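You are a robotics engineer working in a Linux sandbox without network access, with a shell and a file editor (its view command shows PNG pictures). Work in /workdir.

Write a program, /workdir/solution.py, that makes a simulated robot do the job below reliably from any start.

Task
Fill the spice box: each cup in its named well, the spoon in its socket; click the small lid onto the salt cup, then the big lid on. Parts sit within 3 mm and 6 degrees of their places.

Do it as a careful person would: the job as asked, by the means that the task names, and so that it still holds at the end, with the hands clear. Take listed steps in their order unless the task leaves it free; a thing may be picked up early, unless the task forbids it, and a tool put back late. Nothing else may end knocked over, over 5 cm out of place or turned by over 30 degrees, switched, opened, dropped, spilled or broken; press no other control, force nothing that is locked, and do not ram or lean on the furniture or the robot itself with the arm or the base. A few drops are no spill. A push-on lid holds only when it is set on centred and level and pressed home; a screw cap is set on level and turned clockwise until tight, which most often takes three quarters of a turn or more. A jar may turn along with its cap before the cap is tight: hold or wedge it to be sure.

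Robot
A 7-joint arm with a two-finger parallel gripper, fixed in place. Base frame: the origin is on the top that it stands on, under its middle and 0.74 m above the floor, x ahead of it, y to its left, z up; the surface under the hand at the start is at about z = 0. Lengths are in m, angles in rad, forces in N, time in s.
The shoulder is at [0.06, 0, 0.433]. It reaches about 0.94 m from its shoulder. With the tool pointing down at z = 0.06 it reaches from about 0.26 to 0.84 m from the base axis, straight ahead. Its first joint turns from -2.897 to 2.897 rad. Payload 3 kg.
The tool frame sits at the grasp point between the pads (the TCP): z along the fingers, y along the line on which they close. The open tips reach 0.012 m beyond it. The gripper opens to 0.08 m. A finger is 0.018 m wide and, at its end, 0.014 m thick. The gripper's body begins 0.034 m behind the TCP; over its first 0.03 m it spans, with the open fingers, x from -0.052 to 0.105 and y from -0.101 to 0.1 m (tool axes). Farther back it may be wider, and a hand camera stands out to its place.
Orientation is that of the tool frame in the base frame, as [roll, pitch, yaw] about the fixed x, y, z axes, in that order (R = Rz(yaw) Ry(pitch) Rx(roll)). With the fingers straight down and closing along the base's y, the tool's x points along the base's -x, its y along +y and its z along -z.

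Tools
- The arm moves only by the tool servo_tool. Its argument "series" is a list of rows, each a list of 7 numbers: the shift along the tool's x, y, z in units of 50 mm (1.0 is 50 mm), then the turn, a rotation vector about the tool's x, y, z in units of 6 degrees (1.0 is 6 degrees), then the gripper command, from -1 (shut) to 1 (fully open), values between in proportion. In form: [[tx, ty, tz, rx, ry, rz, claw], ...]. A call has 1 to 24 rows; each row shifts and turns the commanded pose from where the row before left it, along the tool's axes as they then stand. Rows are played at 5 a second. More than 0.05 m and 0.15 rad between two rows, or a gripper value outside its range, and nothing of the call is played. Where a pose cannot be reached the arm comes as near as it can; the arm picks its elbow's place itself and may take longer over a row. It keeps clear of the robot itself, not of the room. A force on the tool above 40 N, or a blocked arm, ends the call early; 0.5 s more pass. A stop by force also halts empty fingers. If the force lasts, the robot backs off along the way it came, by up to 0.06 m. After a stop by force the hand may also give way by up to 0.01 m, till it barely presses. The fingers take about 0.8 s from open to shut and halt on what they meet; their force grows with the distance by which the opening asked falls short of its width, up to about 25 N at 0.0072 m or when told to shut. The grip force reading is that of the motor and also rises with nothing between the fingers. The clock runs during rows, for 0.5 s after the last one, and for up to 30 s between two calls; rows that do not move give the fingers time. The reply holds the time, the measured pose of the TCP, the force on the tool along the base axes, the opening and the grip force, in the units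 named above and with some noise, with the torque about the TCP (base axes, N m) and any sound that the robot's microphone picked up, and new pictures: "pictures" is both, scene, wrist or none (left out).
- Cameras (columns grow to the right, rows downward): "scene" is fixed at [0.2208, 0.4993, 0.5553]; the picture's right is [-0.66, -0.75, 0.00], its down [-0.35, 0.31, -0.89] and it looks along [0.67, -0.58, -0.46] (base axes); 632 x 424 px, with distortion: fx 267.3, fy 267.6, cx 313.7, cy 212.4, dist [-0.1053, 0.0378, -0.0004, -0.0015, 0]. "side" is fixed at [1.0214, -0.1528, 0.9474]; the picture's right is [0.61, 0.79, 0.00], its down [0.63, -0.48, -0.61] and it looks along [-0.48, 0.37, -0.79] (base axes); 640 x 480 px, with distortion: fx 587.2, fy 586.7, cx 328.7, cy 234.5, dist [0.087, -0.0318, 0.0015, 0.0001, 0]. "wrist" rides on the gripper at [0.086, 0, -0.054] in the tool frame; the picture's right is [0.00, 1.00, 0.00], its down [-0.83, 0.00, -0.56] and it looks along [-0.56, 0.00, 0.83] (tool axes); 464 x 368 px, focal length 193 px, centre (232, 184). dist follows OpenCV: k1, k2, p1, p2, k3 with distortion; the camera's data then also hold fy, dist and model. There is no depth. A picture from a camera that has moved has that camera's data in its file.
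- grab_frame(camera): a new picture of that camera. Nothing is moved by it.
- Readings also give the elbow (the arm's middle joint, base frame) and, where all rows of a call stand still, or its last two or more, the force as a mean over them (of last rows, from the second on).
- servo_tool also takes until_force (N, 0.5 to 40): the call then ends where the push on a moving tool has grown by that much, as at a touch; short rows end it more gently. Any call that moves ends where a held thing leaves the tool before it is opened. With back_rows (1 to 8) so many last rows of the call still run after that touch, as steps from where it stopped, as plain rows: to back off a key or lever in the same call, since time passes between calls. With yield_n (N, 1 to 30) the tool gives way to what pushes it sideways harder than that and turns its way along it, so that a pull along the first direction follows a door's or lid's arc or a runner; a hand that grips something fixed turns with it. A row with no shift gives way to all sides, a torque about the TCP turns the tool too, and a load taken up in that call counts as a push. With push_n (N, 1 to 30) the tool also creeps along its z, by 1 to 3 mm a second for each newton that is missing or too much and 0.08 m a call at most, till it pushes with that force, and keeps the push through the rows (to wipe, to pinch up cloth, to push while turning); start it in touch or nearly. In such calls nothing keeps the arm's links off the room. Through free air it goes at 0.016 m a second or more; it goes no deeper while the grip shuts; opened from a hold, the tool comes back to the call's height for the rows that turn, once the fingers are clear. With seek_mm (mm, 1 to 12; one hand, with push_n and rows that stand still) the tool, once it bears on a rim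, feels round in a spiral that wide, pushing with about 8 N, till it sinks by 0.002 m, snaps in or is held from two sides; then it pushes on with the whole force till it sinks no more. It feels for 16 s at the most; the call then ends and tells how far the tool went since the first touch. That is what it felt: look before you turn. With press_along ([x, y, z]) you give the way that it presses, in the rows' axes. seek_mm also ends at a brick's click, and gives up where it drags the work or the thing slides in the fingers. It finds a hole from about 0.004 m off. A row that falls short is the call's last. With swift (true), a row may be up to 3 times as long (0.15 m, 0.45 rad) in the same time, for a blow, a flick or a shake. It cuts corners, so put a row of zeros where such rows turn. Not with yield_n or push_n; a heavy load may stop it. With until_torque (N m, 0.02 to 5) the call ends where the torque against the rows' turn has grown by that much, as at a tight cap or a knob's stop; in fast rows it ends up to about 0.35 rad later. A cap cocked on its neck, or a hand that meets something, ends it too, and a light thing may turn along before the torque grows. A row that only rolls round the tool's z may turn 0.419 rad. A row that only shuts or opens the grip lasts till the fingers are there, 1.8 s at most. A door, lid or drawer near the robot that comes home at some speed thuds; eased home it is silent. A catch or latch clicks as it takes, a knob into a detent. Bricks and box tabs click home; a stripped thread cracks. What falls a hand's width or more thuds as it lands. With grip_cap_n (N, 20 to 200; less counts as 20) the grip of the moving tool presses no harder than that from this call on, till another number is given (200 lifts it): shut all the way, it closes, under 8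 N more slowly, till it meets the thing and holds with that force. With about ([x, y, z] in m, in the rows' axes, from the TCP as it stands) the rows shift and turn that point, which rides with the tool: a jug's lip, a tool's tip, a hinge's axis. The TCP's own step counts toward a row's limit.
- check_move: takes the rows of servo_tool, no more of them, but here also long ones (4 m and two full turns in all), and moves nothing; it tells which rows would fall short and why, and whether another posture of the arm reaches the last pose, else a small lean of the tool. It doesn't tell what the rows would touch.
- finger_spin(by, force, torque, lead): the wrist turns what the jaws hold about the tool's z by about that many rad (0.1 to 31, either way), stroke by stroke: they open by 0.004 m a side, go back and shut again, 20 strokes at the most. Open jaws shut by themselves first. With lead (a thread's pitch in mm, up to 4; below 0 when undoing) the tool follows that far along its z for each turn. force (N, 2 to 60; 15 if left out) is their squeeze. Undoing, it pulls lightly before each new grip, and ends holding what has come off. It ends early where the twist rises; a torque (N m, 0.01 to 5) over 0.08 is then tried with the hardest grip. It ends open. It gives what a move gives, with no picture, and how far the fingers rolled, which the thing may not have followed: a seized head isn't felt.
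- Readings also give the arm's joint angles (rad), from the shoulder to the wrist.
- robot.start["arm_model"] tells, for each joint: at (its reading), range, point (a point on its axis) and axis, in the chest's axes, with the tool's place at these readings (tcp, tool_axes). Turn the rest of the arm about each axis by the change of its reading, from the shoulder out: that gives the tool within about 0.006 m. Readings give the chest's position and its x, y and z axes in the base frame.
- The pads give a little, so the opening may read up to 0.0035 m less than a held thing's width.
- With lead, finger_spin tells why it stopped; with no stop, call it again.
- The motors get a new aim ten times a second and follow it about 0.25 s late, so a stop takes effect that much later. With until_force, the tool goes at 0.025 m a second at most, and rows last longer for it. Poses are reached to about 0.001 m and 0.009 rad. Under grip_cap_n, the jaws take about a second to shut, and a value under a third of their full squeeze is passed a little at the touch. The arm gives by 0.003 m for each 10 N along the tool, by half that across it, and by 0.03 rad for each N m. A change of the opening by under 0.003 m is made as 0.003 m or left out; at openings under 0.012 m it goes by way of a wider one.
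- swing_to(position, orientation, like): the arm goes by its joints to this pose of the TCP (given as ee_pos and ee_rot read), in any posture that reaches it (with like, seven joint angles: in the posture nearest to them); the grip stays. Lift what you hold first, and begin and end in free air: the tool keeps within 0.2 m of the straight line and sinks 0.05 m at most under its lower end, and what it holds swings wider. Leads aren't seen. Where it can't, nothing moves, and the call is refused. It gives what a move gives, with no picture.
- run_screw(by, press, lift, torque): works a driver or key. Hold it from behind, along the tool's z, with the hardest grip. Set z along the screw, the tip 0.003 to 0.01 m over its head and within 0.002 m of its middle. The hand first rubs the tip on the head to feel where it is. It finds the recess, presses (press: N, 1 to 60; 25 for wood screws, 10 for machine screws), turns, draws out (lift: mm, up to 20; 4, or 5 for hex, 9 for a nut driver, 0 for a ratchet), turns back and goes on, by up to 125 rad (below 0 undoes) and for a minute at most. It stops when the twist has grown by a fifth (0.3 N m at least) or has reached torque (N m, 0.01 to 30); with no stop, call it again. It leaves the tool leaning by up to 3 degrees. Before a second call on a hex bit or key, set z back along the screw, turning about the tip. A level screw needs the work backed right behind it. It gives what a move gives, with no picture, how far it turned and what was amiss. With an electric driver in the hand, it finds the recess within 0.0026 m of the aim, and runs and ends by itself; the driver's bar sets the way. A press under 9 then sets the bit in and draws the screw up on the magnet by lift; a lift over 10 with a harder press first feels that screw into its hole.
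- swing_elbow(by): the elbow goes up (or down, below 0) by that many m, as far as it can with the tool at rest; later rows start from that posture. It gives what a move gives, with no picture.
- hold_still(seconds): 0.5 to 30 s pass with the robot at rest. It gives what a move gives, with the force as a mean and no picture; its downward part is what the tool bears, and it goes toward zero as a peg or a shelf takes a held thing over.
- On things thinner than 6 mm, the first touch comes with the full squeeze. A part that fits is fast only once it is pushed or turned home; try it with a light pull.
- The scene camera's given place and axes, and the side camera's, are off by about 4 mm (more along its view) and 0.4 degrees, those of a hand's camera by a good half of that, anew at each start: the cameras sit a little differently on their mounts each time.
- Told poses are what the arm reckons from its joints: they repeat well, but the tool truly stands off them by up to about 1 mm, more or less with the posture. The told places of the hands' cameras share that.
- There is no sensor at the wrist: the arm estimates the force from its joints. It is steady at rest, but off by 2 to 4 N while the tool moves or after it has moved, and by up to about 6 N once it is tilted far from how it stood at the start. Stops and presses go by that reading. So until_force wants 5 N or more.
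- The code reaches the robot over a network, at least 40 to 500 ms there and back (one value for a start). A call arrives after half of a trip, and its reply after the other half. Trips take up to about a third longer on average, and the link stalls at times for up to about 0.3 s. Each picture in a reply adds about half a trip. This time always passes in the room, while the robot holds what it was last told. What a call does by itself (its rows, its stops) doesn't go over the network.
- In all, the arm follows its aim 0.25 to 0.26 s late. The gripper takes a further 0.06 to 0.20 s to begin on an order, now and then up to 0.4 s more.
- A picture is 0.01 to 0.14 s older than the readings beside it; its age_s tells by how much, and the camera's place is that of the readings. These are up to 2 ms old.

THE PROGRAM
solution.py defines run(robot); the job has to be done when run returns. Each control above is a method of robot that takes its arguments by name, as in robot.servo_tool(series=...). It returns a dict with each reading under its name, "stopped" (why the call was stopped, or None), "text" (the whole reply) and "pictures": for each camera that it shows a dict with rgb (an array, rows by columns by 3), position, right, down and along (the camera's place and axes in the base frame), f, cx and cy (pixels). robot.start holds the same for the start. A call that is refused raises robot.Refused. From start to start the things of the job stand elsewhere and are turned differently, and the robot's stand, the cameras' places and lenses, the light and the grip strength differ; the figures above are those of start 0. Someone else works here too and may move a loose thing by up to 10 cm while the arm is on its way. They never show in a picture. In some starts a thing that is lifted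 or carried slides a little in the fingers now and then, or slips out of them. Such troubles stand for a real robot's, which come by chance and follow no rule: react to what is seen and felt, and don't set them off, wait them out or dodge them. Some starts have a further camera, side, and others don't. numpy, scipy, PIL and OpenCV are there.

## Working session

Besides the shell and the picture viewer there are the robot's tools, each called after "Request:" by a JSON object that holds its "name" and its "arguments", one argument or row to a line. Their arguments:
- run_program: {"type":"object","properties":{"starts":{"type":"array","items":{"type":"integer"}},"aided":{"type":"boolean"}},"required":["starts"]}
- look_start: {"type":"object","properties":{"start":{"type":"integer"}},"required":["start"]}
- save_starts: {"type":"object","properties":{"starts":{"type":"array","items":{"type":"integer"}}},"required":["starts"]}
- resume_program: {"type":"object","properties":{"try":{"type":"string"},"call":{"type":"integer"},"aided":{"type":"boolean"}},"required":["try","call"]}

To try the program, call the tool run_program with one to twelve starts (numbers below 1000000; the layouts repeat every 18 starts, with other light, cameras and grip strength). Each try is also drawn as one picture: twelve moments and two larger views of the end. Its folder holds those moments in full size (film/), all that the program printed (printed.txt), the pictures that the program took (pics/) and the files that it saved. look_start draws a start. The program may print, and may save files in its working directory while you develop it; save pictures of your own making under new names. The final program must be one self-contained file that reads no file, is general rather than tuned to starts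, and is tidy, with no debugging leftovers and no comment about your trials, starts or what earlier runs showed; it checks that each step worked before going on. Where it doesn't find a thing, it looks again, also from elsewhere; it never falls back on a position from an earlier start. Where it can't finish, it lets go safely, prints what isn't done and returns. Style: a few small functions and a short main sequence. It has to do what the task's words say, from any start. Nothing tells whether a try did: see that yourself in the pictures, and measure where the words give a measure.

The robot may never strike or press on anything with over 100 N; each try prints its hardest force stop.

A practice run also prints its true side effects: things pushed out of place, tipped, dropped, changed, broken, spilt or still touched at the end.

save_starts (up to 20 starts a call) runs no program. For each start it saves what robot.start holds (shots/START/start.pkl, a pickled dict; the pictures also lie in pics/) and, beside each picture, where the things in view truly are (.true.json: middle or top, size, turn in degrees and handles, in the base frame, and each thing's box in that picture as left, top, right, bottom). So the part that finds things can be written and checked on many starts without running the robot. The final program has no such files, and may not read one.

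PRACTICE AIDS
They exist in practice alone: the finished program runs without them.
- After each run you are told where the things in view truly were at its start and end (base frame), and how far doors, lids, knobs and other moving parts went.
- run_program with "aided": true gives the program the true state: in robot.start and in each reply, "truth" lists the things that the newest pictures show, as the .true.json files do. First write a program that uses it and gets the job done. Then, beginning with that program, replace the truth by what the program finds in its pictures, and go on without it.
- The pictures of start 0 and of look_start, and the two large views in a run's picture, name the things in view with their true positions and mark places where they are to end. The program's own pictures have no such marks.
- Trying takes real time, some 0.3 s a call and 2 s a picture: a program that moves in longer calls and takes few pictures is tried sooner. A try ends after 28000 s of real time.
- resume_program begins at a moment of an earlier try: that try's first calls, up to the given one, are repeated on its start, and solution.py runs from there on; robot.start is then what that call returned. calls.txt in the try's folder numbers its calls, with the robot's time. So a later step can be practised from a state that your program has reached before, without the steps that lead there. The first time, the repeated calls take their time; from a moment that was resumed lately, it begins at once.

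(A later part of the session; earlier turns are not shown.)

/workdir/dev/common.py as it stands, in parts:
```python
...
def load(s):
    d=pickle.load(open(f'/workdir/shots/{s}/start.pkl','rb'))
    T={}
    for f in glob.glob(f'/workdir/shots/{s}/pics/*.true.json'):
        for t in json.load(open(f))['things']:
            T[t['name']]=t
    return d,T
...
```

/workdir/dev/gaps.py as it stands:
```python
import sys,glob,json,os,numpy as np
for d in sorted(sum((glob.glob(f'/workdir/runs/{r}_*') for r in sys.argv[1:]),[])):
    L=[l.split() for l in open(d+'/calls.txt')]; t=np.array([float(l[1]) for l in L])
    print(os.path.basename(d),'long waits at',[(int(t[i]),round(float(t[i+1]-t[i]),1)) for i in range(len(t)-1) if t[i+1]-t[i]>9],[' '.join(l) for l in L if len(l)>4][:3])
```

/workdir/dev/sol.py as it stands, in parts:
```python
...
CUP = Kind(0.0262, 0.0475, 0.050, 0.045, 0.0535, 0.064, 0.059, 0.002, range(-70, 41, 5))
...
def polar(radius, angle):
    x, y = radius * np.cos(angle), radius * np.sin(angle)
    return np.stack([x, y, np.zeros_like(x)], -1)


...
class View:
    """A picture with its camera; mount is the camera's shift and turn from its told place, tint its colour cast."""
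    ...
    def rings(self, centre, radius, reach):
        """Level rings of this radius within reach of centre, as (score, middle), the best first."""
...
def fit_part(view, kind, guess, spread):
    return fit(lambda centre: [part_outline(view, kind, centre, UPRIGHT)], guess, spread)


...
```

View /workdir/runs/058_start6009/film.png

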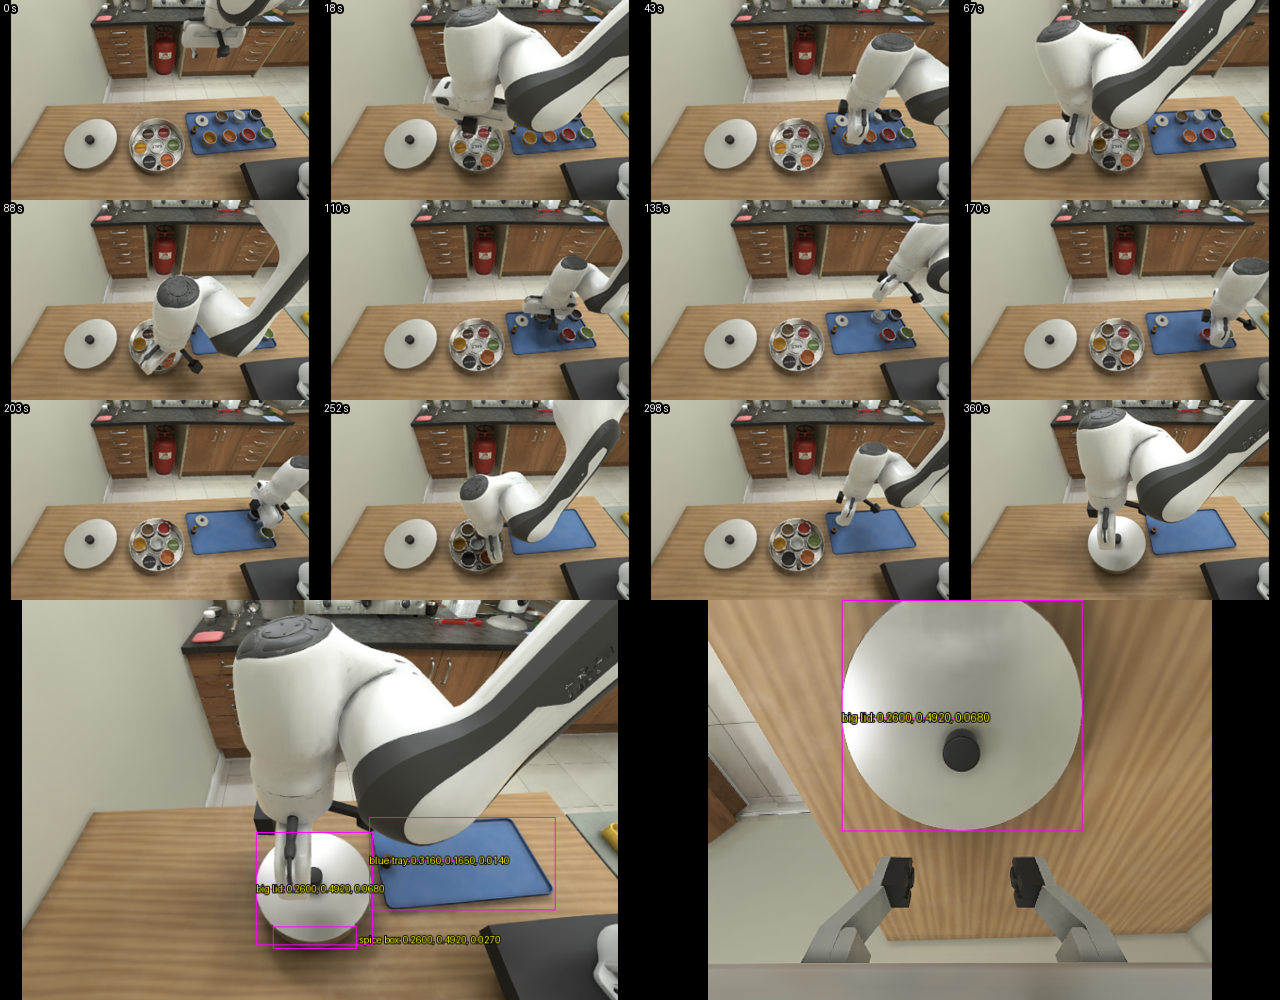

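```bash
cd /workdir; grep -E " (315.7|352.3) " runs/058_start6009/calls.txt; cat > solution.py <<'E'
def run(robot):
    print({k: robot.start.get(k) for k in ("t", "stopped", "ee_pos", "ft_force", "heard")})
E
cd dev; python3 - <<'E'
from common import *
import collections
C=collections.defaultdict(list)
for d in sorted(glob.glob('/workdir/runs/05[4-7]*/log.pkl')):
    for e in pickle.load(open(d,'rb')):
        if e.get('opts',{}).get('until_force')==24: C[e['tag']].append(e['ft_force'][2])
for k,v in C.items(): print(k,len(v),np.percentile(v,[0,50,90,100]))
E
```

```text
149 315.7 s servo_tool
168 352.3 s servo_tool
seat small lid 37 [-2.    1.9   3.72  9.3 ]
seat big lid 37 [-10.6   -0.7    2.42   5.7 ]
```

Request:
{"name": "resume_program", "arguments": {
  "try": "058_start6009",
  "call": 168
}}

```text
start 6009: the program ran to its end; ended at 352 s after 0 calls; force stops 1, the hardest at 40 N; side effects: spice lid is still touched; picture: runs/059_start6009/film.png
truly, at the start (base frame, m): spice box middle [0.26, 0.492, 0.027], turned 91.0 degrees; salt cup middle [0.363, 0.11, 0.026], turned 90.0 degrees; turmeric cup middle [0.267, 0.28, 0.026], turned 90.0 degrees; mustard cup middle [0.363, 0.025, 0.026], turned 90.0 degrees; lentils cup middle [0.267, 0.195, 0.026], turned 90.0 degrees; fennel cup middle [0.267, 0.025, 0.026], turned 90.0 degrees; chilli cup middle [0.267, 0.11, 0.026], turned 90.0 degrees; cumin cup middle [0.363, 0.195, 0.026], turned 90.0 degrees; spice spoon middle [0.315, 0.33, 0.032], turned 90.0 degrees; small lid middle [0.365, 0.28, 0.015], turned 90.0 degrees; big lid middle [0.289, 0.76, 0.024], turned 106.0 degrees; blue tray middle [0.315, 0.165, 0.014], turned 90.0 degrees
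truly, at the end (base frame, m): spice box middle [0.26, 0.492, 0.027], turned 91.0 degrees; salt cup middle [0.261, 0.492, 0.028], turned 140.0 degrees; turmeric cup middle [0.259, 0.558, 0.028], turned 104.0 degrees; mustard cup middle [0.201, 0.524, 0.028], turned 161.0 degrees; lentils cup middle [0.204, 0.457, 0.028], turned 105.0 degrees; fennel cup middle [0.262, 0.424, 0.028], turned 169.0 degrees; chilli cup middle [0.32, 0.459, 0.028], turned 170.0 degrees; cumin cup middle [0.317, 0.526, 0.028], turned 120.0 degrees; spice spoon middle [0.175, 0.489, 0.034], turned 91.0 degrees; small lid middle [0.261, 0.492, 0.053], turned 114.0 degrees; big lid middle [0.26, 0.492, 0.068], turned 101.0 degrees; blue tray middle [0.316, 0.165, 0.014], turned 90.0 degrees
{'t': 352.3, 'stopped': 'stopped in row 4: the force on the tool passed its limit at 40 N (the readings are from after the stop); the commanded pose is now the measured one', 'ee_pos': [0.26, 0.4908, 0.0829], 'ft_force': [1.0, 0.8, -1.3], 'heard': 'snap'}
```

```bash
cd /workdir; cp dev/sol.py solution.py; cmp solution.py runs/058_start6009/solution.py && echo "same as in run 058"
```

```text
same as in run 058
```

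Request:
{"name": "run_program", "arguments": {
  "starts": [6014,6015,6016,6017,6018,6019,6020,6021,6022,6023],
  "aided": false
}}

```text
start 6014: the program ran to its end; ended at 593 s after 280 calls; force stops 0; side effects: none; picture: runs/060_start6014/film.png
truly, at the start (base frame, m): spice box middle [0.531, 0.302, 0.027], turned 56.0 degrees; salt cup middle [0.334, -0.037, 0.026], turned 45.0 degrees; turmeric cup middle [0.387, 0.151, 0.026], turned 45.0 degrees; mustard cup middle [0.274, -0.098, 0.026], turned 45.0 degrees; lentils cup middle [0.327, 0.091, 0.026], turned 45.0 degrees; fennel cup middle [0.206, -0.03, 0.026], turned 45.0 degrees; chilli cup middle [0.267, 0.03, 0.026], turned 45.0 degrees; cumin cup middle [0.395, 0.023, 0.026], turned 45.0 degrees; spice spoon middle [0.456, 0.152, 0.032], turned 45.0 degrees; small lid middle [0.456, 0.081, 0.015], turned 45.0 degrees; big lid middle [0.744, 0.467, 0.024], turned 52.0 degrees
truly, at the end (base frame, m): spice box middle [0.53, 0.302, 0.027], turned 56.0 degrees; salt cup middle [0.531, 0.302, 0.028], turned 85.0 degrees; turmeric cup middle [0.569, 0.358, 0.028], turned 55.0 degrees; mustard cup middle [0.502, 0.363, 0.028], turned 41.0 degrees; fennel cup middle [0.493, 0.247, 0.028], turned -70.0 degrees; chilli cup middle [0.56, 0.241, 0.028], turned 140.0 degrees; cumin cup middle [0.598, 0.296, 0.028], turned 75.0 degrees; spice spoon middle [0.459, 0.351, 0.034], turned 55.0 degrees; small lid middle [0.531, 0.302, 0.053], turned 64.0 degrees; big lid middle [0.53, 0.302, 0.068], turned -107.0 degrees; blue tray middle [0.34, 0.035, 0.014], turned 45.0 degrees

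start 6015: the program ran to its end; ended at 426 s after 204 calls; force stops 0; side effects: none; picture: runs/060_start6015/film.png
truly, at the start (base frame, m): spice box middle [0.35, 0.039, 0.027], turned 139.0 degrees; salt cup middle [0.705, -0.189, 0.026], turned 131.0 degrees; turmeric cup middle [0.52, -0.124, 0.026], turned 131.0 degrees; mustard cup middle [0.761, -0.253, 0.026], turned 131.0 degrees; lentils cup middle [0.577, -0.188, 0.026], turned 131.0 degrees; fennel cup middle [0.689, -0.316, 0.026], turned 131.0 degrees; chilli cup middle [0.633, -0.252, 0.026], turned 131.0 degrees; cumin cup middle [0.649, -0.125, 0.026], turned 131.0 degrees; spice spoon middle [0.524, -0.055, 0.032], turned 131.0 degrees; small lid middle [0.594, -0.06, 0.015], turned 131.0 degrees; big lid middle [0.165, 0.271, 0.024], turned 123.0 degrees; blue tray middle [0.632, -0.179, 0.014], turned 131.0 degrees
truly, at the end (base frame, m): spice box middle [0.349, 0.04, 0.027], turned 140.0 degrees; salt cup middle [0.349, 0.04, 0.028], turned 156.0 degrees; turmeric cup middle [0.297, 0.084, 0.028], turned 166.0 degrees; mustard cup middle [0.286, 0.018, 0.028], turned 81.0 degrees; lentils cup middle [0.337, -0.027, 0.028], turned 146.0 degrees; fennel cup middle [0.4, -0.003, 0.028], turned 156.0 degrees; chilli cup middle [0.412, 0.062, 0.028], turned 167.0 degrees; cumin cup middle [0.36, 0.106, 0.028], turned 162.0 degrees; spice spoon middle [0.294, -0.026, 0.034], turned 140.0 degrees; small lid middle [0.349, 0.04, 0.053], turned 147.0 degrees; big lid middle [0.349, 0.04, 0.068], turned -17.0 degrees; blue tray middle [0.633, -0.179, 0.014], turned 131.0 degrees

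start 6016: the program ran to its end; ended at 331 s after 171 calls; force stops 0; side effects: none; picture: runs/060_start6016/film.png
truly, at the start (base frame, m): spice box middle [0.244, 0.29, 0.027], turned 87.0 degrees; salt cup middle [0.359, -0.106, 0.026], turned 87.0 degrees; turmeric cup middle [0.273, 0.069, 0.026], turned 87.0 degrees; mustard cup middle [0.354, -0.191, 0.026], turned 87.0 degrees; lentils cup middle [0.268, -0.015, 0.026], turned 87.0 degrees; fennel cup middle [0.258, -0.185, 0.026], turned 87.0 degrees; chilli cup middle [0.263, -0.1, 0.026], turned 87.0 degrees; cumin cup middle [0.364, -0.021, 0.026], turned 87.0 degrees; spice spoon middle [0.324, 0.117, 0.032], turned 87.0 degrees; small lid middle [0.371, 0.064, 0.015], turned 87.0 degrees; big lid middle [0.301, 0.581, 0.024], turned 64.0 degrees
truly, at the end (base frame, m): spice box middle [0.243, 0.29, 0.027], turned 87.0 degrees; salt cup middle [0.242, 0.29, 0.028], turned 162.0 degrees; turmeric cup middle [0.245, 0.357, 0.028], turned 141.0 degrees; mustard cup middle [0.186, 0.326, 0.028], turned -174.0 degrees; lentils cup middle [0.183, 0.26, 0.028], turned 147.0 degrees; fennel cup middle [0.239, 0.223, 0.028], turned -179.0 degrees; chilli cup middle [0.299, 0.253, 0.028], turned -104.0 degrees; cumin cup middle [0.302, 0.32, 0.028], turned 141.0 degrees; spice spoon middle [0.157, 0.294, 0.034], turned 87.0 degrees; small lid middle [0.242, 0.29, 0.053], turned 132.0 degrees; big lid middle [0.243, 0.29, 0.068], turned 54.0 degrees; blue tray middle [0.314, -0.048, 0.014], turned 87.0 degrees

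start 6017: the program ran to its end; ended at 361 s after 203 calls; force stops 0; side effects: none; picture: runs/060_start6017/film.png
truly, at the start (base frame, m): spice box middle [0.254, 0.505, 0.027], turned 95.0 degrees; salt cup middle [0.363, 0.11, 0.026], turned 90.0 degrees; turmeric cup middle [0.267, 0.28, 0.026], turned 90.0 degrees; mustard cup middle [0.363, 0.025, 0.026], turned 90.0 degrees; lentils cup middle [0.267, 0.195, 0.026], turned 90.0 degrees; fennel cup middle [0.267, 0.025, 0.026], turned 90.0 degrees; chilli cup middle [0.267, 0.11, 0.026], turned 90.0 degrees; cumin cup middle [0.363, 0.195, 0.026], turned 90.0 degrees; spice spoon middle [0.315, 0.33, 0.032], turned 90.0 degrees; small lid middle [0.365, 0.28, 0.015], turned 90.0 degrees; big lid middle [0.285, 0.781, 0.024], turned 93.0 degrees; blue tray middle [0.315, 0.165, 0.014], turned 90.0 degrees
truly, at the end (base frame, m): spice box middle [0.254, 0.506, 0.027], turned 95.0 degrees; salt cup middle [0.255, 0.506, 0.028], turned 140.0 degrees; turmeric cup middle [0.249, 0.574, 0.028], turned 110.0 degrees; mustard cup middle [0.193, 0.534, 0.028], turned 109.0 degrees; lentils cup middle [0.198, 0.468, 0.028], turned 103.0 degrees; fennel cup middle [0.259, 0.439, 0.028], turned 171.0 degrees; chilli cup middle [0.315, 0.477, 0.028], turned 170.0 degrees; cumin cup middle [0.31, 0.545, 0.028], turned 120.0 degrees; spice spoon middle [0.168, 0.498, 0.034], turned 94.0 degrees; small lid middle [0.255, 0.506, 0.053], turned 114.0 degrees; big lid middle [0.254, 0.506, 0.068], turned 103.0 degrees; blue tray middle [0.316, 0.165, 0.014], turned 90.0 degrees

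start 6018: the program ran to its end; ended at 441 s after 201 calls; force stops 0; side effects: none; picture: runs/060_start6018/film.png
truly, at the start (base frame, m): spice box middle [0.548, 0.282, 0.027], turned 50.0 degrees; salt cup middle [0.334, -0.037, 0.026], turned 45.0 degrees; turmeric cup middle [0.387, 0.151, 0.026], turned 45.0 degrees; mustard cup middle [0.274, -0.098, 0.026], turned 45.0 degrees; lentils cup middle [0.327, 0.091, 0.026], turned 45.0 degrees; fennel cup middle [0.206, -0.03, 0.026], turned 45.0 degrees; chilli cup middle [0.267, 0.03, 0.026], turned 45.0 degrees; cumin cup middle [0.395, 0.023, 0.026], turned 45.0 degrees; spice spoon middle [0.456, 0.152, 0.032], turned 45.0 degrees; small lid middle [0.456, 0.081, 0.015], turned 45.0 degrees; big lid middle [0.782, 0.448, 0.024], turned 36.0 degrees; blue tray middle [0.339, 0.035, 0.014], turned 45.0 degrees
truly, at the end (base frame, m): spice box middle [0.549, 0.283, 0.027], turned 50.0 degrees; salt cup middle [0.549, 0.283, 0.028], turned 85.0 degrees; turmeric cup middle [0.592, 0.334, 0.028], turned 47.0 degrees; mustard cup middle [0.526, 0.346, 0.028], turned 50.0 degrees; lentils cup middle [0.482, 0.294, 0.028], turned 60.0 degrees; fennel cup middle [0.506, 0.231, 0.028], turned -75.0 degrees; chilli cup middle [0.572, 0.219, 0.028], turned 135.0 degrees; cumin cup middle [0.615, 0.272, 0.028], turned 50.0 degrees; spice spoon middle [0.483, 0.337, 0.034], turned 50.0 degrees; small lid middle [0.549, 0.283, 0.053], turned 65.0 degrees; big lid middle [0.549, 0.283, 0.068], turned -128.0 degrees; blue tray middle [0.339, 0.035, 0.014], turned 45.0 degrees

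start 6019: the program ran to its end; ended at 362 s after 171 calls; force stops 0; side effects: none; picture: runs/060_start6019/film.png
truly, at the start (base frame, m): spice box middle [0.505, -0.258, 0.027], turned -1.0 degrees; salt cup middle [0.093, -0.358, 0.026], turned -2.0 degrees; turmeric cup middle [0.267, -0.269, 0.026], turned -2.0 degrees; mustard cup middle [0.008, -0.355, 0.026], turned -2.0 degrees; lentils cup middle [0.182, -0.266, 0.026], turned -2.0 degrees; fennel cup middle [0.012, -0.259, 0.026], turned -2.0 degrees; chilli cup middle [0.097, -0.262, 0.026], turned -2.0 degrees; cumin cup middle [0.178, -0.362, 0.026], turned -2.0 degrees; spice spoon middle [0.315, -0.319, 0.032], turned -2.0 degrees; small lid middle [0.263, -0.367, 0.015], turned -2.0 degrees; big lid middle [0.77, -0.272, 0.024], turned -9.0 degrees; blue tray middle [0.15, -0.312, 0.014], turned -2.0 degrees
truly, at the end (base frame, m): spice box middle [0.505, -0.257, 0.027], turned -2.0 degrees; salt cup middle [0.505, -0.257, 0.028], turned 53.0 degrees; turmeric cup middle [0.571, -0.259, 0.028], turned 27.0 degrees; mustard cup middle [0.54, -0.2, 0.028], turned 73.0 degrees; lentils cup middle [0.473, -0.198, 0.028], turned 38.0 degrees; fennel cup middle [0.437, -0.256, 0.028], turned 65.0 degrees; chilli cup middle [0.47, -0.314, 0.028], turned 43.0 degrees; cumin cup middle [0.537, -0.316, 0.028], turned 37.0 degrees; spice spoon middle [0.508, -0.17, 0.034], turned 0.0 degrees; small lid middle [0.505, -0.257, 0.053], turned 31.0 degrees; big lid middle [0.505, -0.257, 0.068], turned -19.0 degrees; blue tray middle [0.15, -0.312, 0.014], turned -2.0 degrees

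start 6020: the program ran to its end; ended at 377 s after 187 calls; force stops 0; side effects: none; picture: runs/060_start6020/film.png
truly, at the start (base frame, m): spice box middle [0.563, 0.141, 0.027], turned 41.0 degrees; salt cup middle [0.334, -0.179, 0.026], turned 45.0 degrees; turmeric cup middle [0.387, 0.009, 0.026], turned 45.0 degrees; mustard cup middle [0.274, -0.239, 0.026], turned 45.0 degrees; lentils cup middle [0.327, -0.051, 0.026], turned 45.0 degrees; fennel cup middle [0.207, -0.171, 0.026], turned 45.0 degrees; chilli cup middle [0.267, -0.111, 0.026], turned 45.0 degrees; cumin cup middle [0.395, -0.119, 0.026], turned 45.0 degrees; spice spoon middle [0.456, 0.011, 0.032], turned 45.0 degrees; small lid middle [0.456, -0.06, 0.015], turned 45.0 degrees; big lid middle [0.73, 0.324, 0.024], turned 47.0 degrees
truly, at the end (base frame, m): spice box middle [0.519, 0.197, 0.027], turned 41.0 degrees; salt cup middle [0.519, 0.197, 0.028], turned 100.0 degrees; turmeric cup middle [0.569, 0.241, 0.028], turned 70.0 degrees; mustard cup middle [0.506, 0.263, 0.028], turned 125.0 degrees; lentils cup middle [0.455, 0.219, 0.028], turned 85.0 degrees; fennel cup middle [0.468, 0.153, 0.028], turned 90.0 degrees; chilli cup middle [0.532, 0.132, 0.028], turned 115.0 degrees; cumin cup middle [0.583, 0.176, 0.028], turned 84.0 degrees; spice spoon middle [0.462, 0.263, 0.034], turned 42.0 degrees; small lid middle [0.519, 0.197, 0.053], turned 74.0 degrees; big lid middle [0.519, 0.197, 0.068], turned 42.0 degrees; blue tray middle [0.339, -0.106, 0.014], turned 45.0 degrees

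start 6021: the program ran to its end; ended at 436 s after 191 calls; force stops 0; side effects: none; picture: runs/060_start6021/film.png
truly, at the start (base frame, m): spice box middle [0.541, 0.244, 0.027], turned 51.0 degrees; salt cup middle [0.312, -0.117, 0.026], turned 39.0 degrees; turmeric cup middle [0.385, 0.064, 0.026], turned 39.0 degrees; mustard cup middle [0.245, -0.17, 0.026], turned 39.0 degrees; lentils cup middle [0.318, 0.011, 0.026], turned 39.0 degrees; fennel cup middle [0.185, -0.095, 0.026], turned 39.0 degrees; chilli cup middle [0.252, -0.042, 0.026], turned 39.0 degrees; cumin cup middle [0.378, -0.064, 0.026], turned 39.0 degrees; spice spoon middle [0.454, 0.058, 0.032], turned 39.0 degrees; small lid middle [0.446, -0.013, 0.015], turned 39.0 degrees; big lid middle [0.728, 0.422, 0.024], turned 45.0 degrees
truly, at the end (base frame, m): spice box middle [0.541, 0.244, 0.027], turned 50.0 degrees; salt cup middle [0.541, 0.244, 0.028], turned 88.0 degrees; turmeric cup middle [0.583, 0.296, 0.028], turned 58.0 degrees; mustard cup middle [0.517, 0.307, 0.028], turned 124.0 degrees; lentils cup middle [0.474, 0.256, 0.028], turned -3.0 degrees; fennel cup middle [0.498, 0.192, 0.028], turned 73.0 degrees; chilli cup middle [0.564, 0.181, 0.028], turned 133.0 degrees; cumin cup middle [0.607, 0.233, 0.028], turned 73.0 degrees; spice spoon middle [0.475, 0.3, 0.034], turned 50.0 degrees; small lid middle [0.541, 0.244, 0.053], turned 68.0 degrees; big lid middle [0.541, 0.244, 0.068], turned 39.0 degrees; blue tray middle [0.325, -0.046, 0.014], turned 38.0 degrees

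start 6022: the program ran to its end; ended at 556 s after 270 calls; force stops 0; side effects: none; picture: runs/060_start6022/film.png
truly, at the start (base frame, m): spice box middle [0.557, 0.141, 0.027], turned 46.0 degrees; salt cup middle [0.334, -0.179, 0.026], turned 45.0 degrees; turmeric cup middle [0.387, 0.009, 0.026], turned 45.0 degrees; mustard cup middle [0.274, -0.239, 0.026], turned 45.0 degrees; lentils cup middle [0.327, -0.051, 0.026], turned 45.0 degrees; fennel cup middle [0.207, -0.171, 0.026], turned 45.0 degrees; chilli cup middle [0.267, -0.111, 0.026], turned 45.0 degrees; cumin cup middle [0.395, -0.119, 0.026], turned 45.0 degrees; spice spoon middle [0.456, 0.011, 0.032], turned 45.0 degrees; small lid middle [0.456, -0.06, 0.015], turned 45.0 degrees; big lid middle [0.795, 0.31, 0.024], turned 26.0 degrees; blue tray middle [0.339, -0.106, 0.014], turned 45.0 degrees
truly, at the end (base frame, m): spice box middle [0.553, 0.14, 0.027], turned 48.0 degrees; salt cup middle [0.553, 0.14, 0.028], turned 100.0 degrees; turmeric cup middle [0.598, 0.189, 0.028], turned 66.0 degrees; mustard cup middle [0.532, 0.203, 0.028], turned 122.0 degrees; lentils cup middle [0.487, 0.154, 0.028], turned 6.0 degrees; fennel cup middle [0.508, 0.089, 0.028], turned 100.0 degrees; chilli cup middle [0.573, 0.076, 0.028], turned 122.0 degrees; cumin cup middle [0.618, 0.125, 0.028], turned 77.0 degrees; spice spoon middle [0.489, 0.197, 0.034], turned 48.0 degrees; small lid middle [0.553, 0.14, 0.053], turned 70.0 degrees; big lid middle [0.553, 0.14, 0.068], turned 36.0 degrees; blue tray middle [0.339, -0.106, 0.014], turned 45.0 degrees

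start 6023: the program ran to its end; ended at 393 s after 203 calls; force stops 0; side effects: none; picture: runs/060_start6023/film.png
truly, at the start (base frame, m): spice box middle [0.523, 0.313, 0.027], turned 49.0 degrees; salt cup middle [0.334, -0.037, 0.026], turned 45.0 degrees; turmeric cup middle [0.387, 0.151, 0.026], turned 45.0 degrees; mustard cup middle [0.274, -0.098, 0.026], turned 45.0 degrees; lentils cup middle [0.327, 0.091, 0.026], turned 45.0 degrees; fennel cup middle [0.206, -0.03, 0.026], turned 45.0 degrees; chilli cup middle [0.267, 0.03, 0.026], turned 45.0 degrees; cumin cup middle [0.395, 0.023, 0.026], turned 45.0 degrees; spice spoon middle [0.456, 0.152, 0.032], turned 45.0 degrees; small lid middle [0.456, 0.081, 0.015], turned 45.0 degrees; big lid middle [0.734, 0.476, 0.024], turned 46.0 degrees; blue tray middle [0.339, 0.035, 0.014], turned 45.0 degrees
truly, at the end (base frame, m): spice box middle [0.522, 0.313, 0.027], turned 49.0 degrees; salt cup middle [0.523, 0.313, 0.028], turned 85.0 degrees; turmeric cup middle [0.566, 0.364, 0.028], turned 55.0 degrees; mustard cup middle [0.501, 0.377, 0.028], turned 50.0 degrees; lentils cup middle [0.456, 0.326, 0.028], turned 70.0 degrees; fennel cup middle [0.479, 0.262, 0.028], turned -75.0 degrees; chilli cup middle [0.544, 0.249, 0.028], turned 130.0 degrees; cumin cup middle [0.588, 0.301, 0.028], turned 83.0 degrees; spice spoon middle [0.457, 0.37, 0.034], turned 50.0 degrees; small lid middle [0.523, 0.313, 0.053], turned 70.0 degrees; big lid middle [0.522, 0.313, 0.068], turned -104.0 degrees; blue tray middle [0.34, 0.035, 0.014], turned 45.0 degrees
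```

```bash
cd /workdir; python3 - <<'E'
import numpy as np
# box x,y,yaw; salt; turmeric; mustard; lentils; fennel; chilli; cumin; spoon; spoon yaw; small lid; big lid  (mm)
D={6006:"316 278 -159 315 278 253 253 306 211 368 236 379 303 326 344 263 320 348 198 -158 315 278 316 278",
6007:"333 306 -176 333 306 266 302 303 245 370 250 400 310 362 367 297 362 339 221 -176 333 306 333 306",
6008:"557 -257 -3 557 -256 624 -260 594 -201 526 -197 489 -254 520 -313 587 -316 561 -171 -3 557 -256 557 -257",
6009:"260 492 91 261 492 259 558 201 524 204 457 262 424 320 459 317 526 175 489 91 261 492 260 492",
6010:"493 243 38 493 244 546 285 483 309 431 268 440 202 502 176 556 219 441 311 38 493 244 493 243",
6011:"257 -518 -40 258 -519 309 -561 320 -496 269 -452 206 -475 194 -542 245 -584 313 -453 -39 258 -519 257 -518",
6012:"553 280 46 553 280 599 329 535 344 487 297 506 232 572 216 618 264 491 340 48 553 280 553 280",
6013:"280 495 80 279 495 291 562 228 538 216 472 269 429 332 452 342 519 195 509 80 279 495 280 495",
6014:"530 302 56 531 302 569 358 502 363 nan nan 493 247 560 241 598 296 459 351 55 531 302 530 302",
6015:"349 40 140 349 40 297 84 286 18 337 -27 400 -3 412 62 360 106 294 -26 140 349 40 349 40",
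6016:"243 290 87 242 290 245 357 186 326 183 260 239 223 299 253 302 320 157 294 87 242 290 243 290",
6017:"254 506 95 255 506 249 574 193 534 198 468 259 439 315 477 310 545 168 498 94 255 506 254 506",
6018:"549 283 50 549 283 592 334 526 346 482 294 506 231 572 219 615 272 483 337 50 549 283 549 283",
6019:"505 -257 -2 505 -257 571 -259 540 -200 473 -198 437 -256 470 -314 537 -316 508 -170 0 505 -257 505 -257",
6020:"519 197 41 519 197 569 241 506 263 455 219 468 153 532 132 583 176 462 263 42 519 197 519 197",
6021:"541 244 50 541 244 583 296 517 307 474 256 498 192 564 181 607 233 475 300 50 541 244 541 244",
6022:"553 140 48 553 140 598 189 532 203 487 154 508 89 573 76 618 125 489 197 48 553 140 553 140",
6023:"522 313 49 523 313 566 364 501 377 456 326 479 262 544 249 588 301 457 370 50 523 313 522 313"}
for s,t in D.items():
    v=np.array(t.split(),float); b=v[:2]; P=np.vstack([v[3:19].reshape(-1,2),v[20:].reshape(-1,2)])
    G=[(0,0)]+[(66.7,60*k) for k in range(6)]+[(85.7,90),(0,0),(0,0)]
    e=[np.linalg.norm(p-b-r*np.array([np.cos(np.radians(a+v[2])),np.sin(np.radians(a+v[2]))])) for p,(r,a) in zip(P,G)]
    print(s,'worst %.1f mm, spoon turn %+.0f;'%(np.nanmax(e),v[19]-v[2]),end=' ')
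E
echo; python3 dev/gaps.py 060 | grep -v "at \[\]"; cat runs/058_*/printed.txt runs/060_*/printed.txt | wc -c; ls runs/060_start6014/pics | grep wrist.png | cut -c1-3 | tail -12 | tr '\n' ' '
python3 - <<'E'
import cv2,glob,numpy as np
f=sorted(glob.glob('/workdir/runs/060_start6014/pics/*_wrist.png'))[-8:]
ims=[cv2.putText(cv2.imread(x)[:250,72:392].copy(),x[-13:-10],(5,20),0,0.7,(0,255,255),2) for x in f]
cv2.imwrite('/tmp/a.png',np.vstack([np.hstack(ims[:4]),np.hstack(ims[4:])]))
E
```

```text
6006 worst 1.3 mm, spoon turn +1; 6007 worst 1.5 mm, spoon turn +0; 6008 worst 1.5 mm, spoon turn +0; 6009 worst 1.8 mm, spoon turn +0; 6010 worst 1.5 mm, spoon turn +0; 6011 worst 1.4 mm, spoon turn +1; 6012 worst 1.5 mm, spoon turn +2; 6013 worst 1.4 mm, spoon turn +0; 6014 worst 2.0 mm, spoon turn -1; 6015 worst 1.4 mm, spoon turn +0; 6016 worst 1.5 mm, spoon turn +0; 6017 worst 1.8 mm, spoon turn -1; 6018 worst 1.4 mm, spoon turn +0; 6019 worst 1.9 mm, spoon turn +2; 6020 worst 1.5 mm, spoon turn +1; 6021 worst 1.4 mm, spoon turn +0; 6022 worst 1.5 mm, spoon turn +0; 6023 worst 1.2 mm, spoon turn +1; 
060_start6014 long waits at [(214, 17.0), (249, 15.2), (338, 17.3), (356, 13.6), (515, 10.3), (544, 10.5)] []
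060_start6018 long waits at [(234, 14.3), (251, 11.2)] []
060_start6020 long waits at [(24, 10.8)] []
060_start6021 long waits at [(260, 16.2), (277, 12.9)] []
060_start6022 long waits at [(185, 17.5), (222, 18.8)] []
060_start6023 long waits at [(225, 15.1), (241, 10.6)] []
0
285 287 289 291 295 297 299 301 306 308 311 325 
```

View /tmp/a.png

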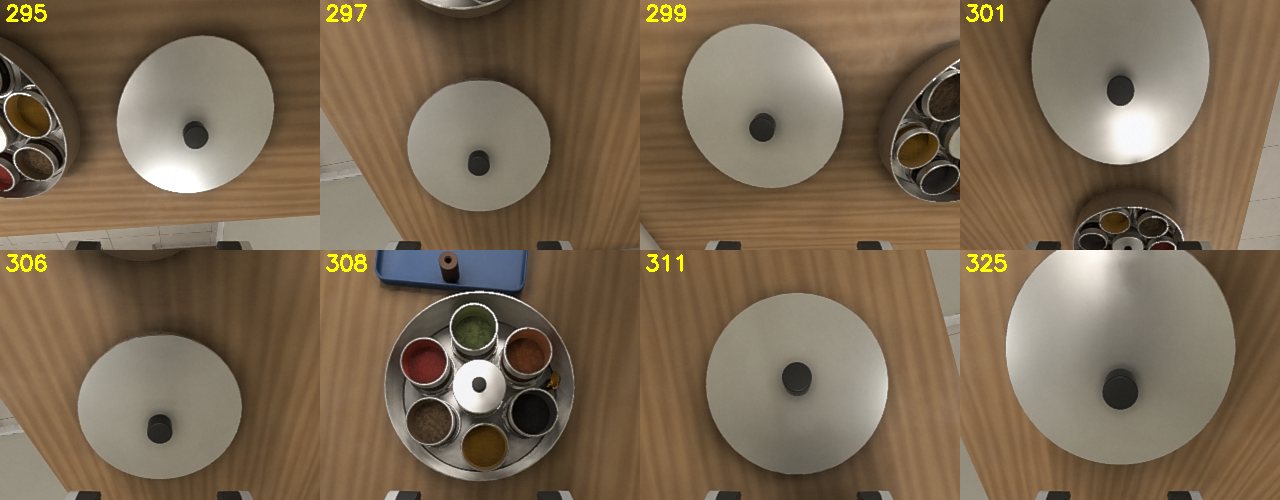

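```bash
cd /workdir/dev; python3 - <<'E'
import cv2,glob,json,numpy as np,sol
def view(f):
    p=json.load(open(f.replace('.png','.json'))); p['rgb']=cv2.imread(f)[...,::-1]; return sol.View(p,rows=235)
v=view('/workdir/runs/060_start6014/pics/308_wrist.png'); b=np.array([.530,.302,0.0495]); E={}
for k,n in enumerate(sol.OUTER_SPICES):
    g=b+sol.polar(0.0667,np.radians(56+60*k)); c=v.rings(g,sol.CUP.radius,0.012)[0][1]; c,s=sol.fit_part(v,sol.CUP,c,[0.003,0.003,0.0001]); E[n]=(c-g)[:2]*1000
m=np.mean([e for n,e in E.items() if n!='lentils'],0); print({n:round(float(np.linalg.norm(e-m)),1) for n,e in E.items()})
ims=[]
for d in ['058_start6013','060_start6014','060_start6018','060_start6021','060_start6022','060_start6023','060_start6020']:
    F=sorted(glob.glob(f'/workdir/runs/{d}/pics/*_wrist.png')); J=[json.load(open(f.replace('.png','.json'))) for f in F]
    z=np.array([j['position'][2] for j in J]); h=np.unwrap([np.arctan2(j['right'][1],j['right'][0]) for j in J]); last=-99
    for i in range(8,len(F)-4):
        if np.ptp(z[i:i+4])<0.004 and abs(z[i]-0.285)<0.02 and (np.diff(h[i:i+4])>1.2).all() and i>last+3:
            last=i; f=F[i+5]; ims.append(cv2.putText(cv2.imread(f)[10:230,112:352].copy(),d[-4:]+' '+f[-13:-10],(5,20),0,0.6,(0,255,255),2))
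while len(ims)%5: ims.append(np.zeros_like(ims[0]))
cv2.imwrite('/tmp/a.png',np.vstack([np.hstack(ims[i:i+5]) for i in range(0,len(ims),5)]))
E
cmp /workdir/solution.py /workdir/runs/060_start6023/solution.py && echo installed-is-tested
```

```text
{'turmeric': 1.5, 'mustard': 1.8, 'lentils': 1.8, 'fennel': 1.6, 'chilli': 1.5, 'cumin': 1.2}
installed-is-tested
```

View /tmp/a.png

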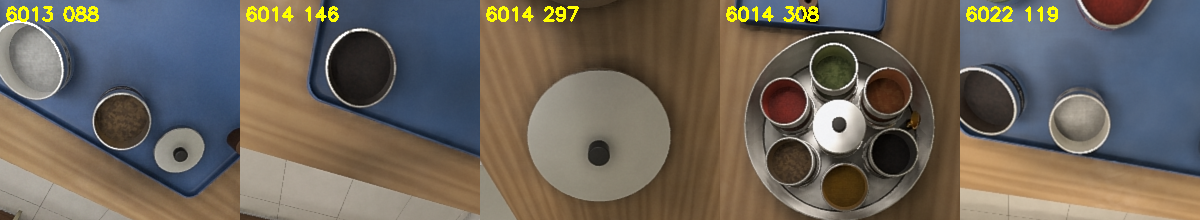

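```bash
cd /workdir/dev; python3 - <<'E'
import cv2,glob,json,numpy as np
ims=[]
for d in sorted(glob.glob('/workdir/runs/058_*')+glob.glob('/workdir/runs/060_*')):
    F=sorted(glob.glob(f'{d}/pics/*_wrist.png')); J=[json.load(open(f.replace('.png','.json'))) for f in F]
    h=np.unwrap([np.arctan2(j['right'][1],j['right'][0]) for j in J]); last=-99; out=[]
    for i in range(8,len(F)-6):
        if (np.diff(h[i:i+4])>0.9).all() and (np.diff(h[i+4:i+7])>0.9).all() and i>last+8:
            last=i; out.append(F[i][-13:-10])
            for f in (F[i-1],F[i+5]): ims.append(cv2.putText(cv2.imread(f)[10:210,132:332].copy(),d[-4:]+' '+f[-13:-10],(5,20),0,0.6,(0,255,255),2))
    if out: print(d[-4:],out)
while len(ims)%6: ims.append(np.zeros_like(ims[0]))
cv2.imwrite('/tmp/a.png',np.vstack([np.hstack(ims[i:i+6]) for i in range(0,len(ims),6)]))
E
```

```text
6013 ['073']
6014 ['118', '272']
6022 ['105']
```

View /tmp/a.png

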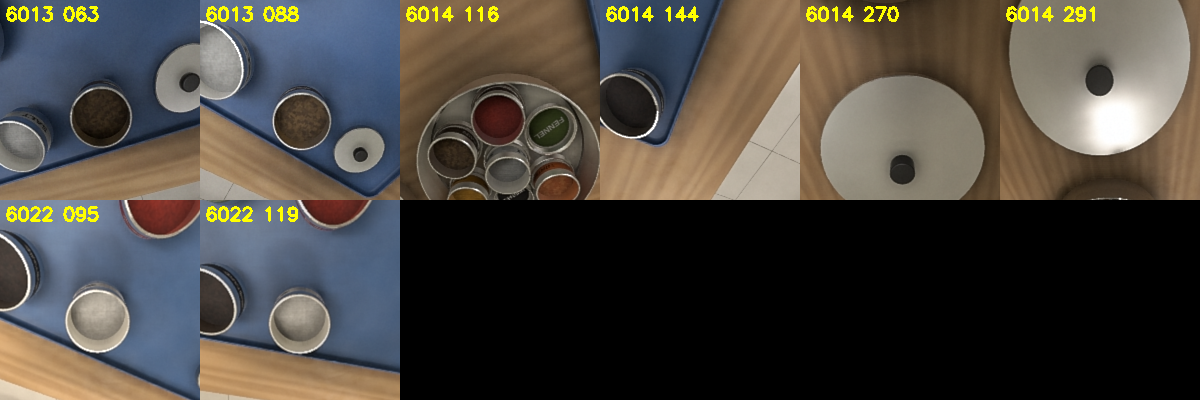

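```bash
cd /workdir; python3 - <<'E'
import numpy as np
D={5013:"541 244 51 541 243 584 296 517 306 475 254 499 191 565 181 607 233 474 297 51 541 243 541 244",
5014:"557 141 46 557 142 604 190 539 206 492 158 510 93 576 76 622 124 495 201 46 557 142 557 141",
5015:"523 314 49 523 314 567 364 501 376 457 327 478 263 544 249 589 300 458 370 49 523 314 523 314",
5016:"317 279 -159 317 278 254 255 306 213 368 237 378 303 327 344 265 321 348 199 -158 317 278 317 279",
5017:"333 307 -177 332 307 265 303 302 247 369 250 399 311 362 367 296 362 338 221 -177 332 307 333 307",
5018:"558 -258 -3 557 -258 624 -262 594 -202 527 -198 490 -255 521 -314 588 -318 561 -172 -3 557 -258 558 -258",
5019:"260 492 91 260 492 259 559 202 525 202 457 261 425 319 459 317 526 175 491 92 260 492 260 492",
5020:"543 224 38 543 225 596 265 534 290 480 250 490 182 552 157 604 199 490 292 38 543 225 543 224",
5021:"258 -520 -40 258 -521 309 -563 321 -497 270 -454 207 -477 194 -543 246 -586 313 -454 -40 258 -521 258 -520",
5022:"551 279 46 551 280 598 328 532 343 486 296 504 231 570 214 616 263 489 339 47 551 280 551 279",
5023:"279 496 81 279 496 290 562 227 538 216 472 268 429 331 452 342 520 194 510 81 279 496 279 496",
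5024:"531 302 56 531 302 569 357 502 362 464 307 493 246 560 241 598 298 459 350 56 531 302 531 302",
5025:"350 40 140 349 41 299 84 287 17 338 -26 402 -3 413 63 361 107 294 -26 140 349 41 350 40",
5027:"253 505 95 253 504 248 571 192 533 199 467 259 437 314 475 308 542 168 497 94 253 504 253 505",
5028:"548 282 50 548 282 591 335 524 346 481 294 505 231 570 219 614 271 482 337 50 548 282 548 282",
5029:"504 -257 -2 504 -256 572 -258 539 -199 472 -197 436 -254 468 -313 536 -315 506 -171 -1 504 -256 504 -257",
5030:"562 141 41 562 142 613 185 548 206 498 162 512 96 575 75 625 120 505 206 41 562 142 562 141"}
W=[]
for s,t in D.items():
    v=np.array(t.split(),float); P=np.vstack([v[3:19].reshape(-1,2),v[20:].reshape(-1,2)])
    G=[(0,0)]+[(66.7,60*k) for k in range(6)]+[(85.7,90),(0,0),(0,0)]
    W.append(max(np.linalg.norm(p-v[:2]-r*np.array([np.cos(np.radians(a+v[2])),np.sin(np.radians(a+v[2]))])) for p,(r,a) in zip(P,G)))
print(len(W),'worst %.1f mm'%max(W))
E
cmp solution.py runs/060_start6023/solution.py && python3 -m py_compile solution.py && echo final-ok
```

```text
17 worst 2.1 mm
final-ok
```

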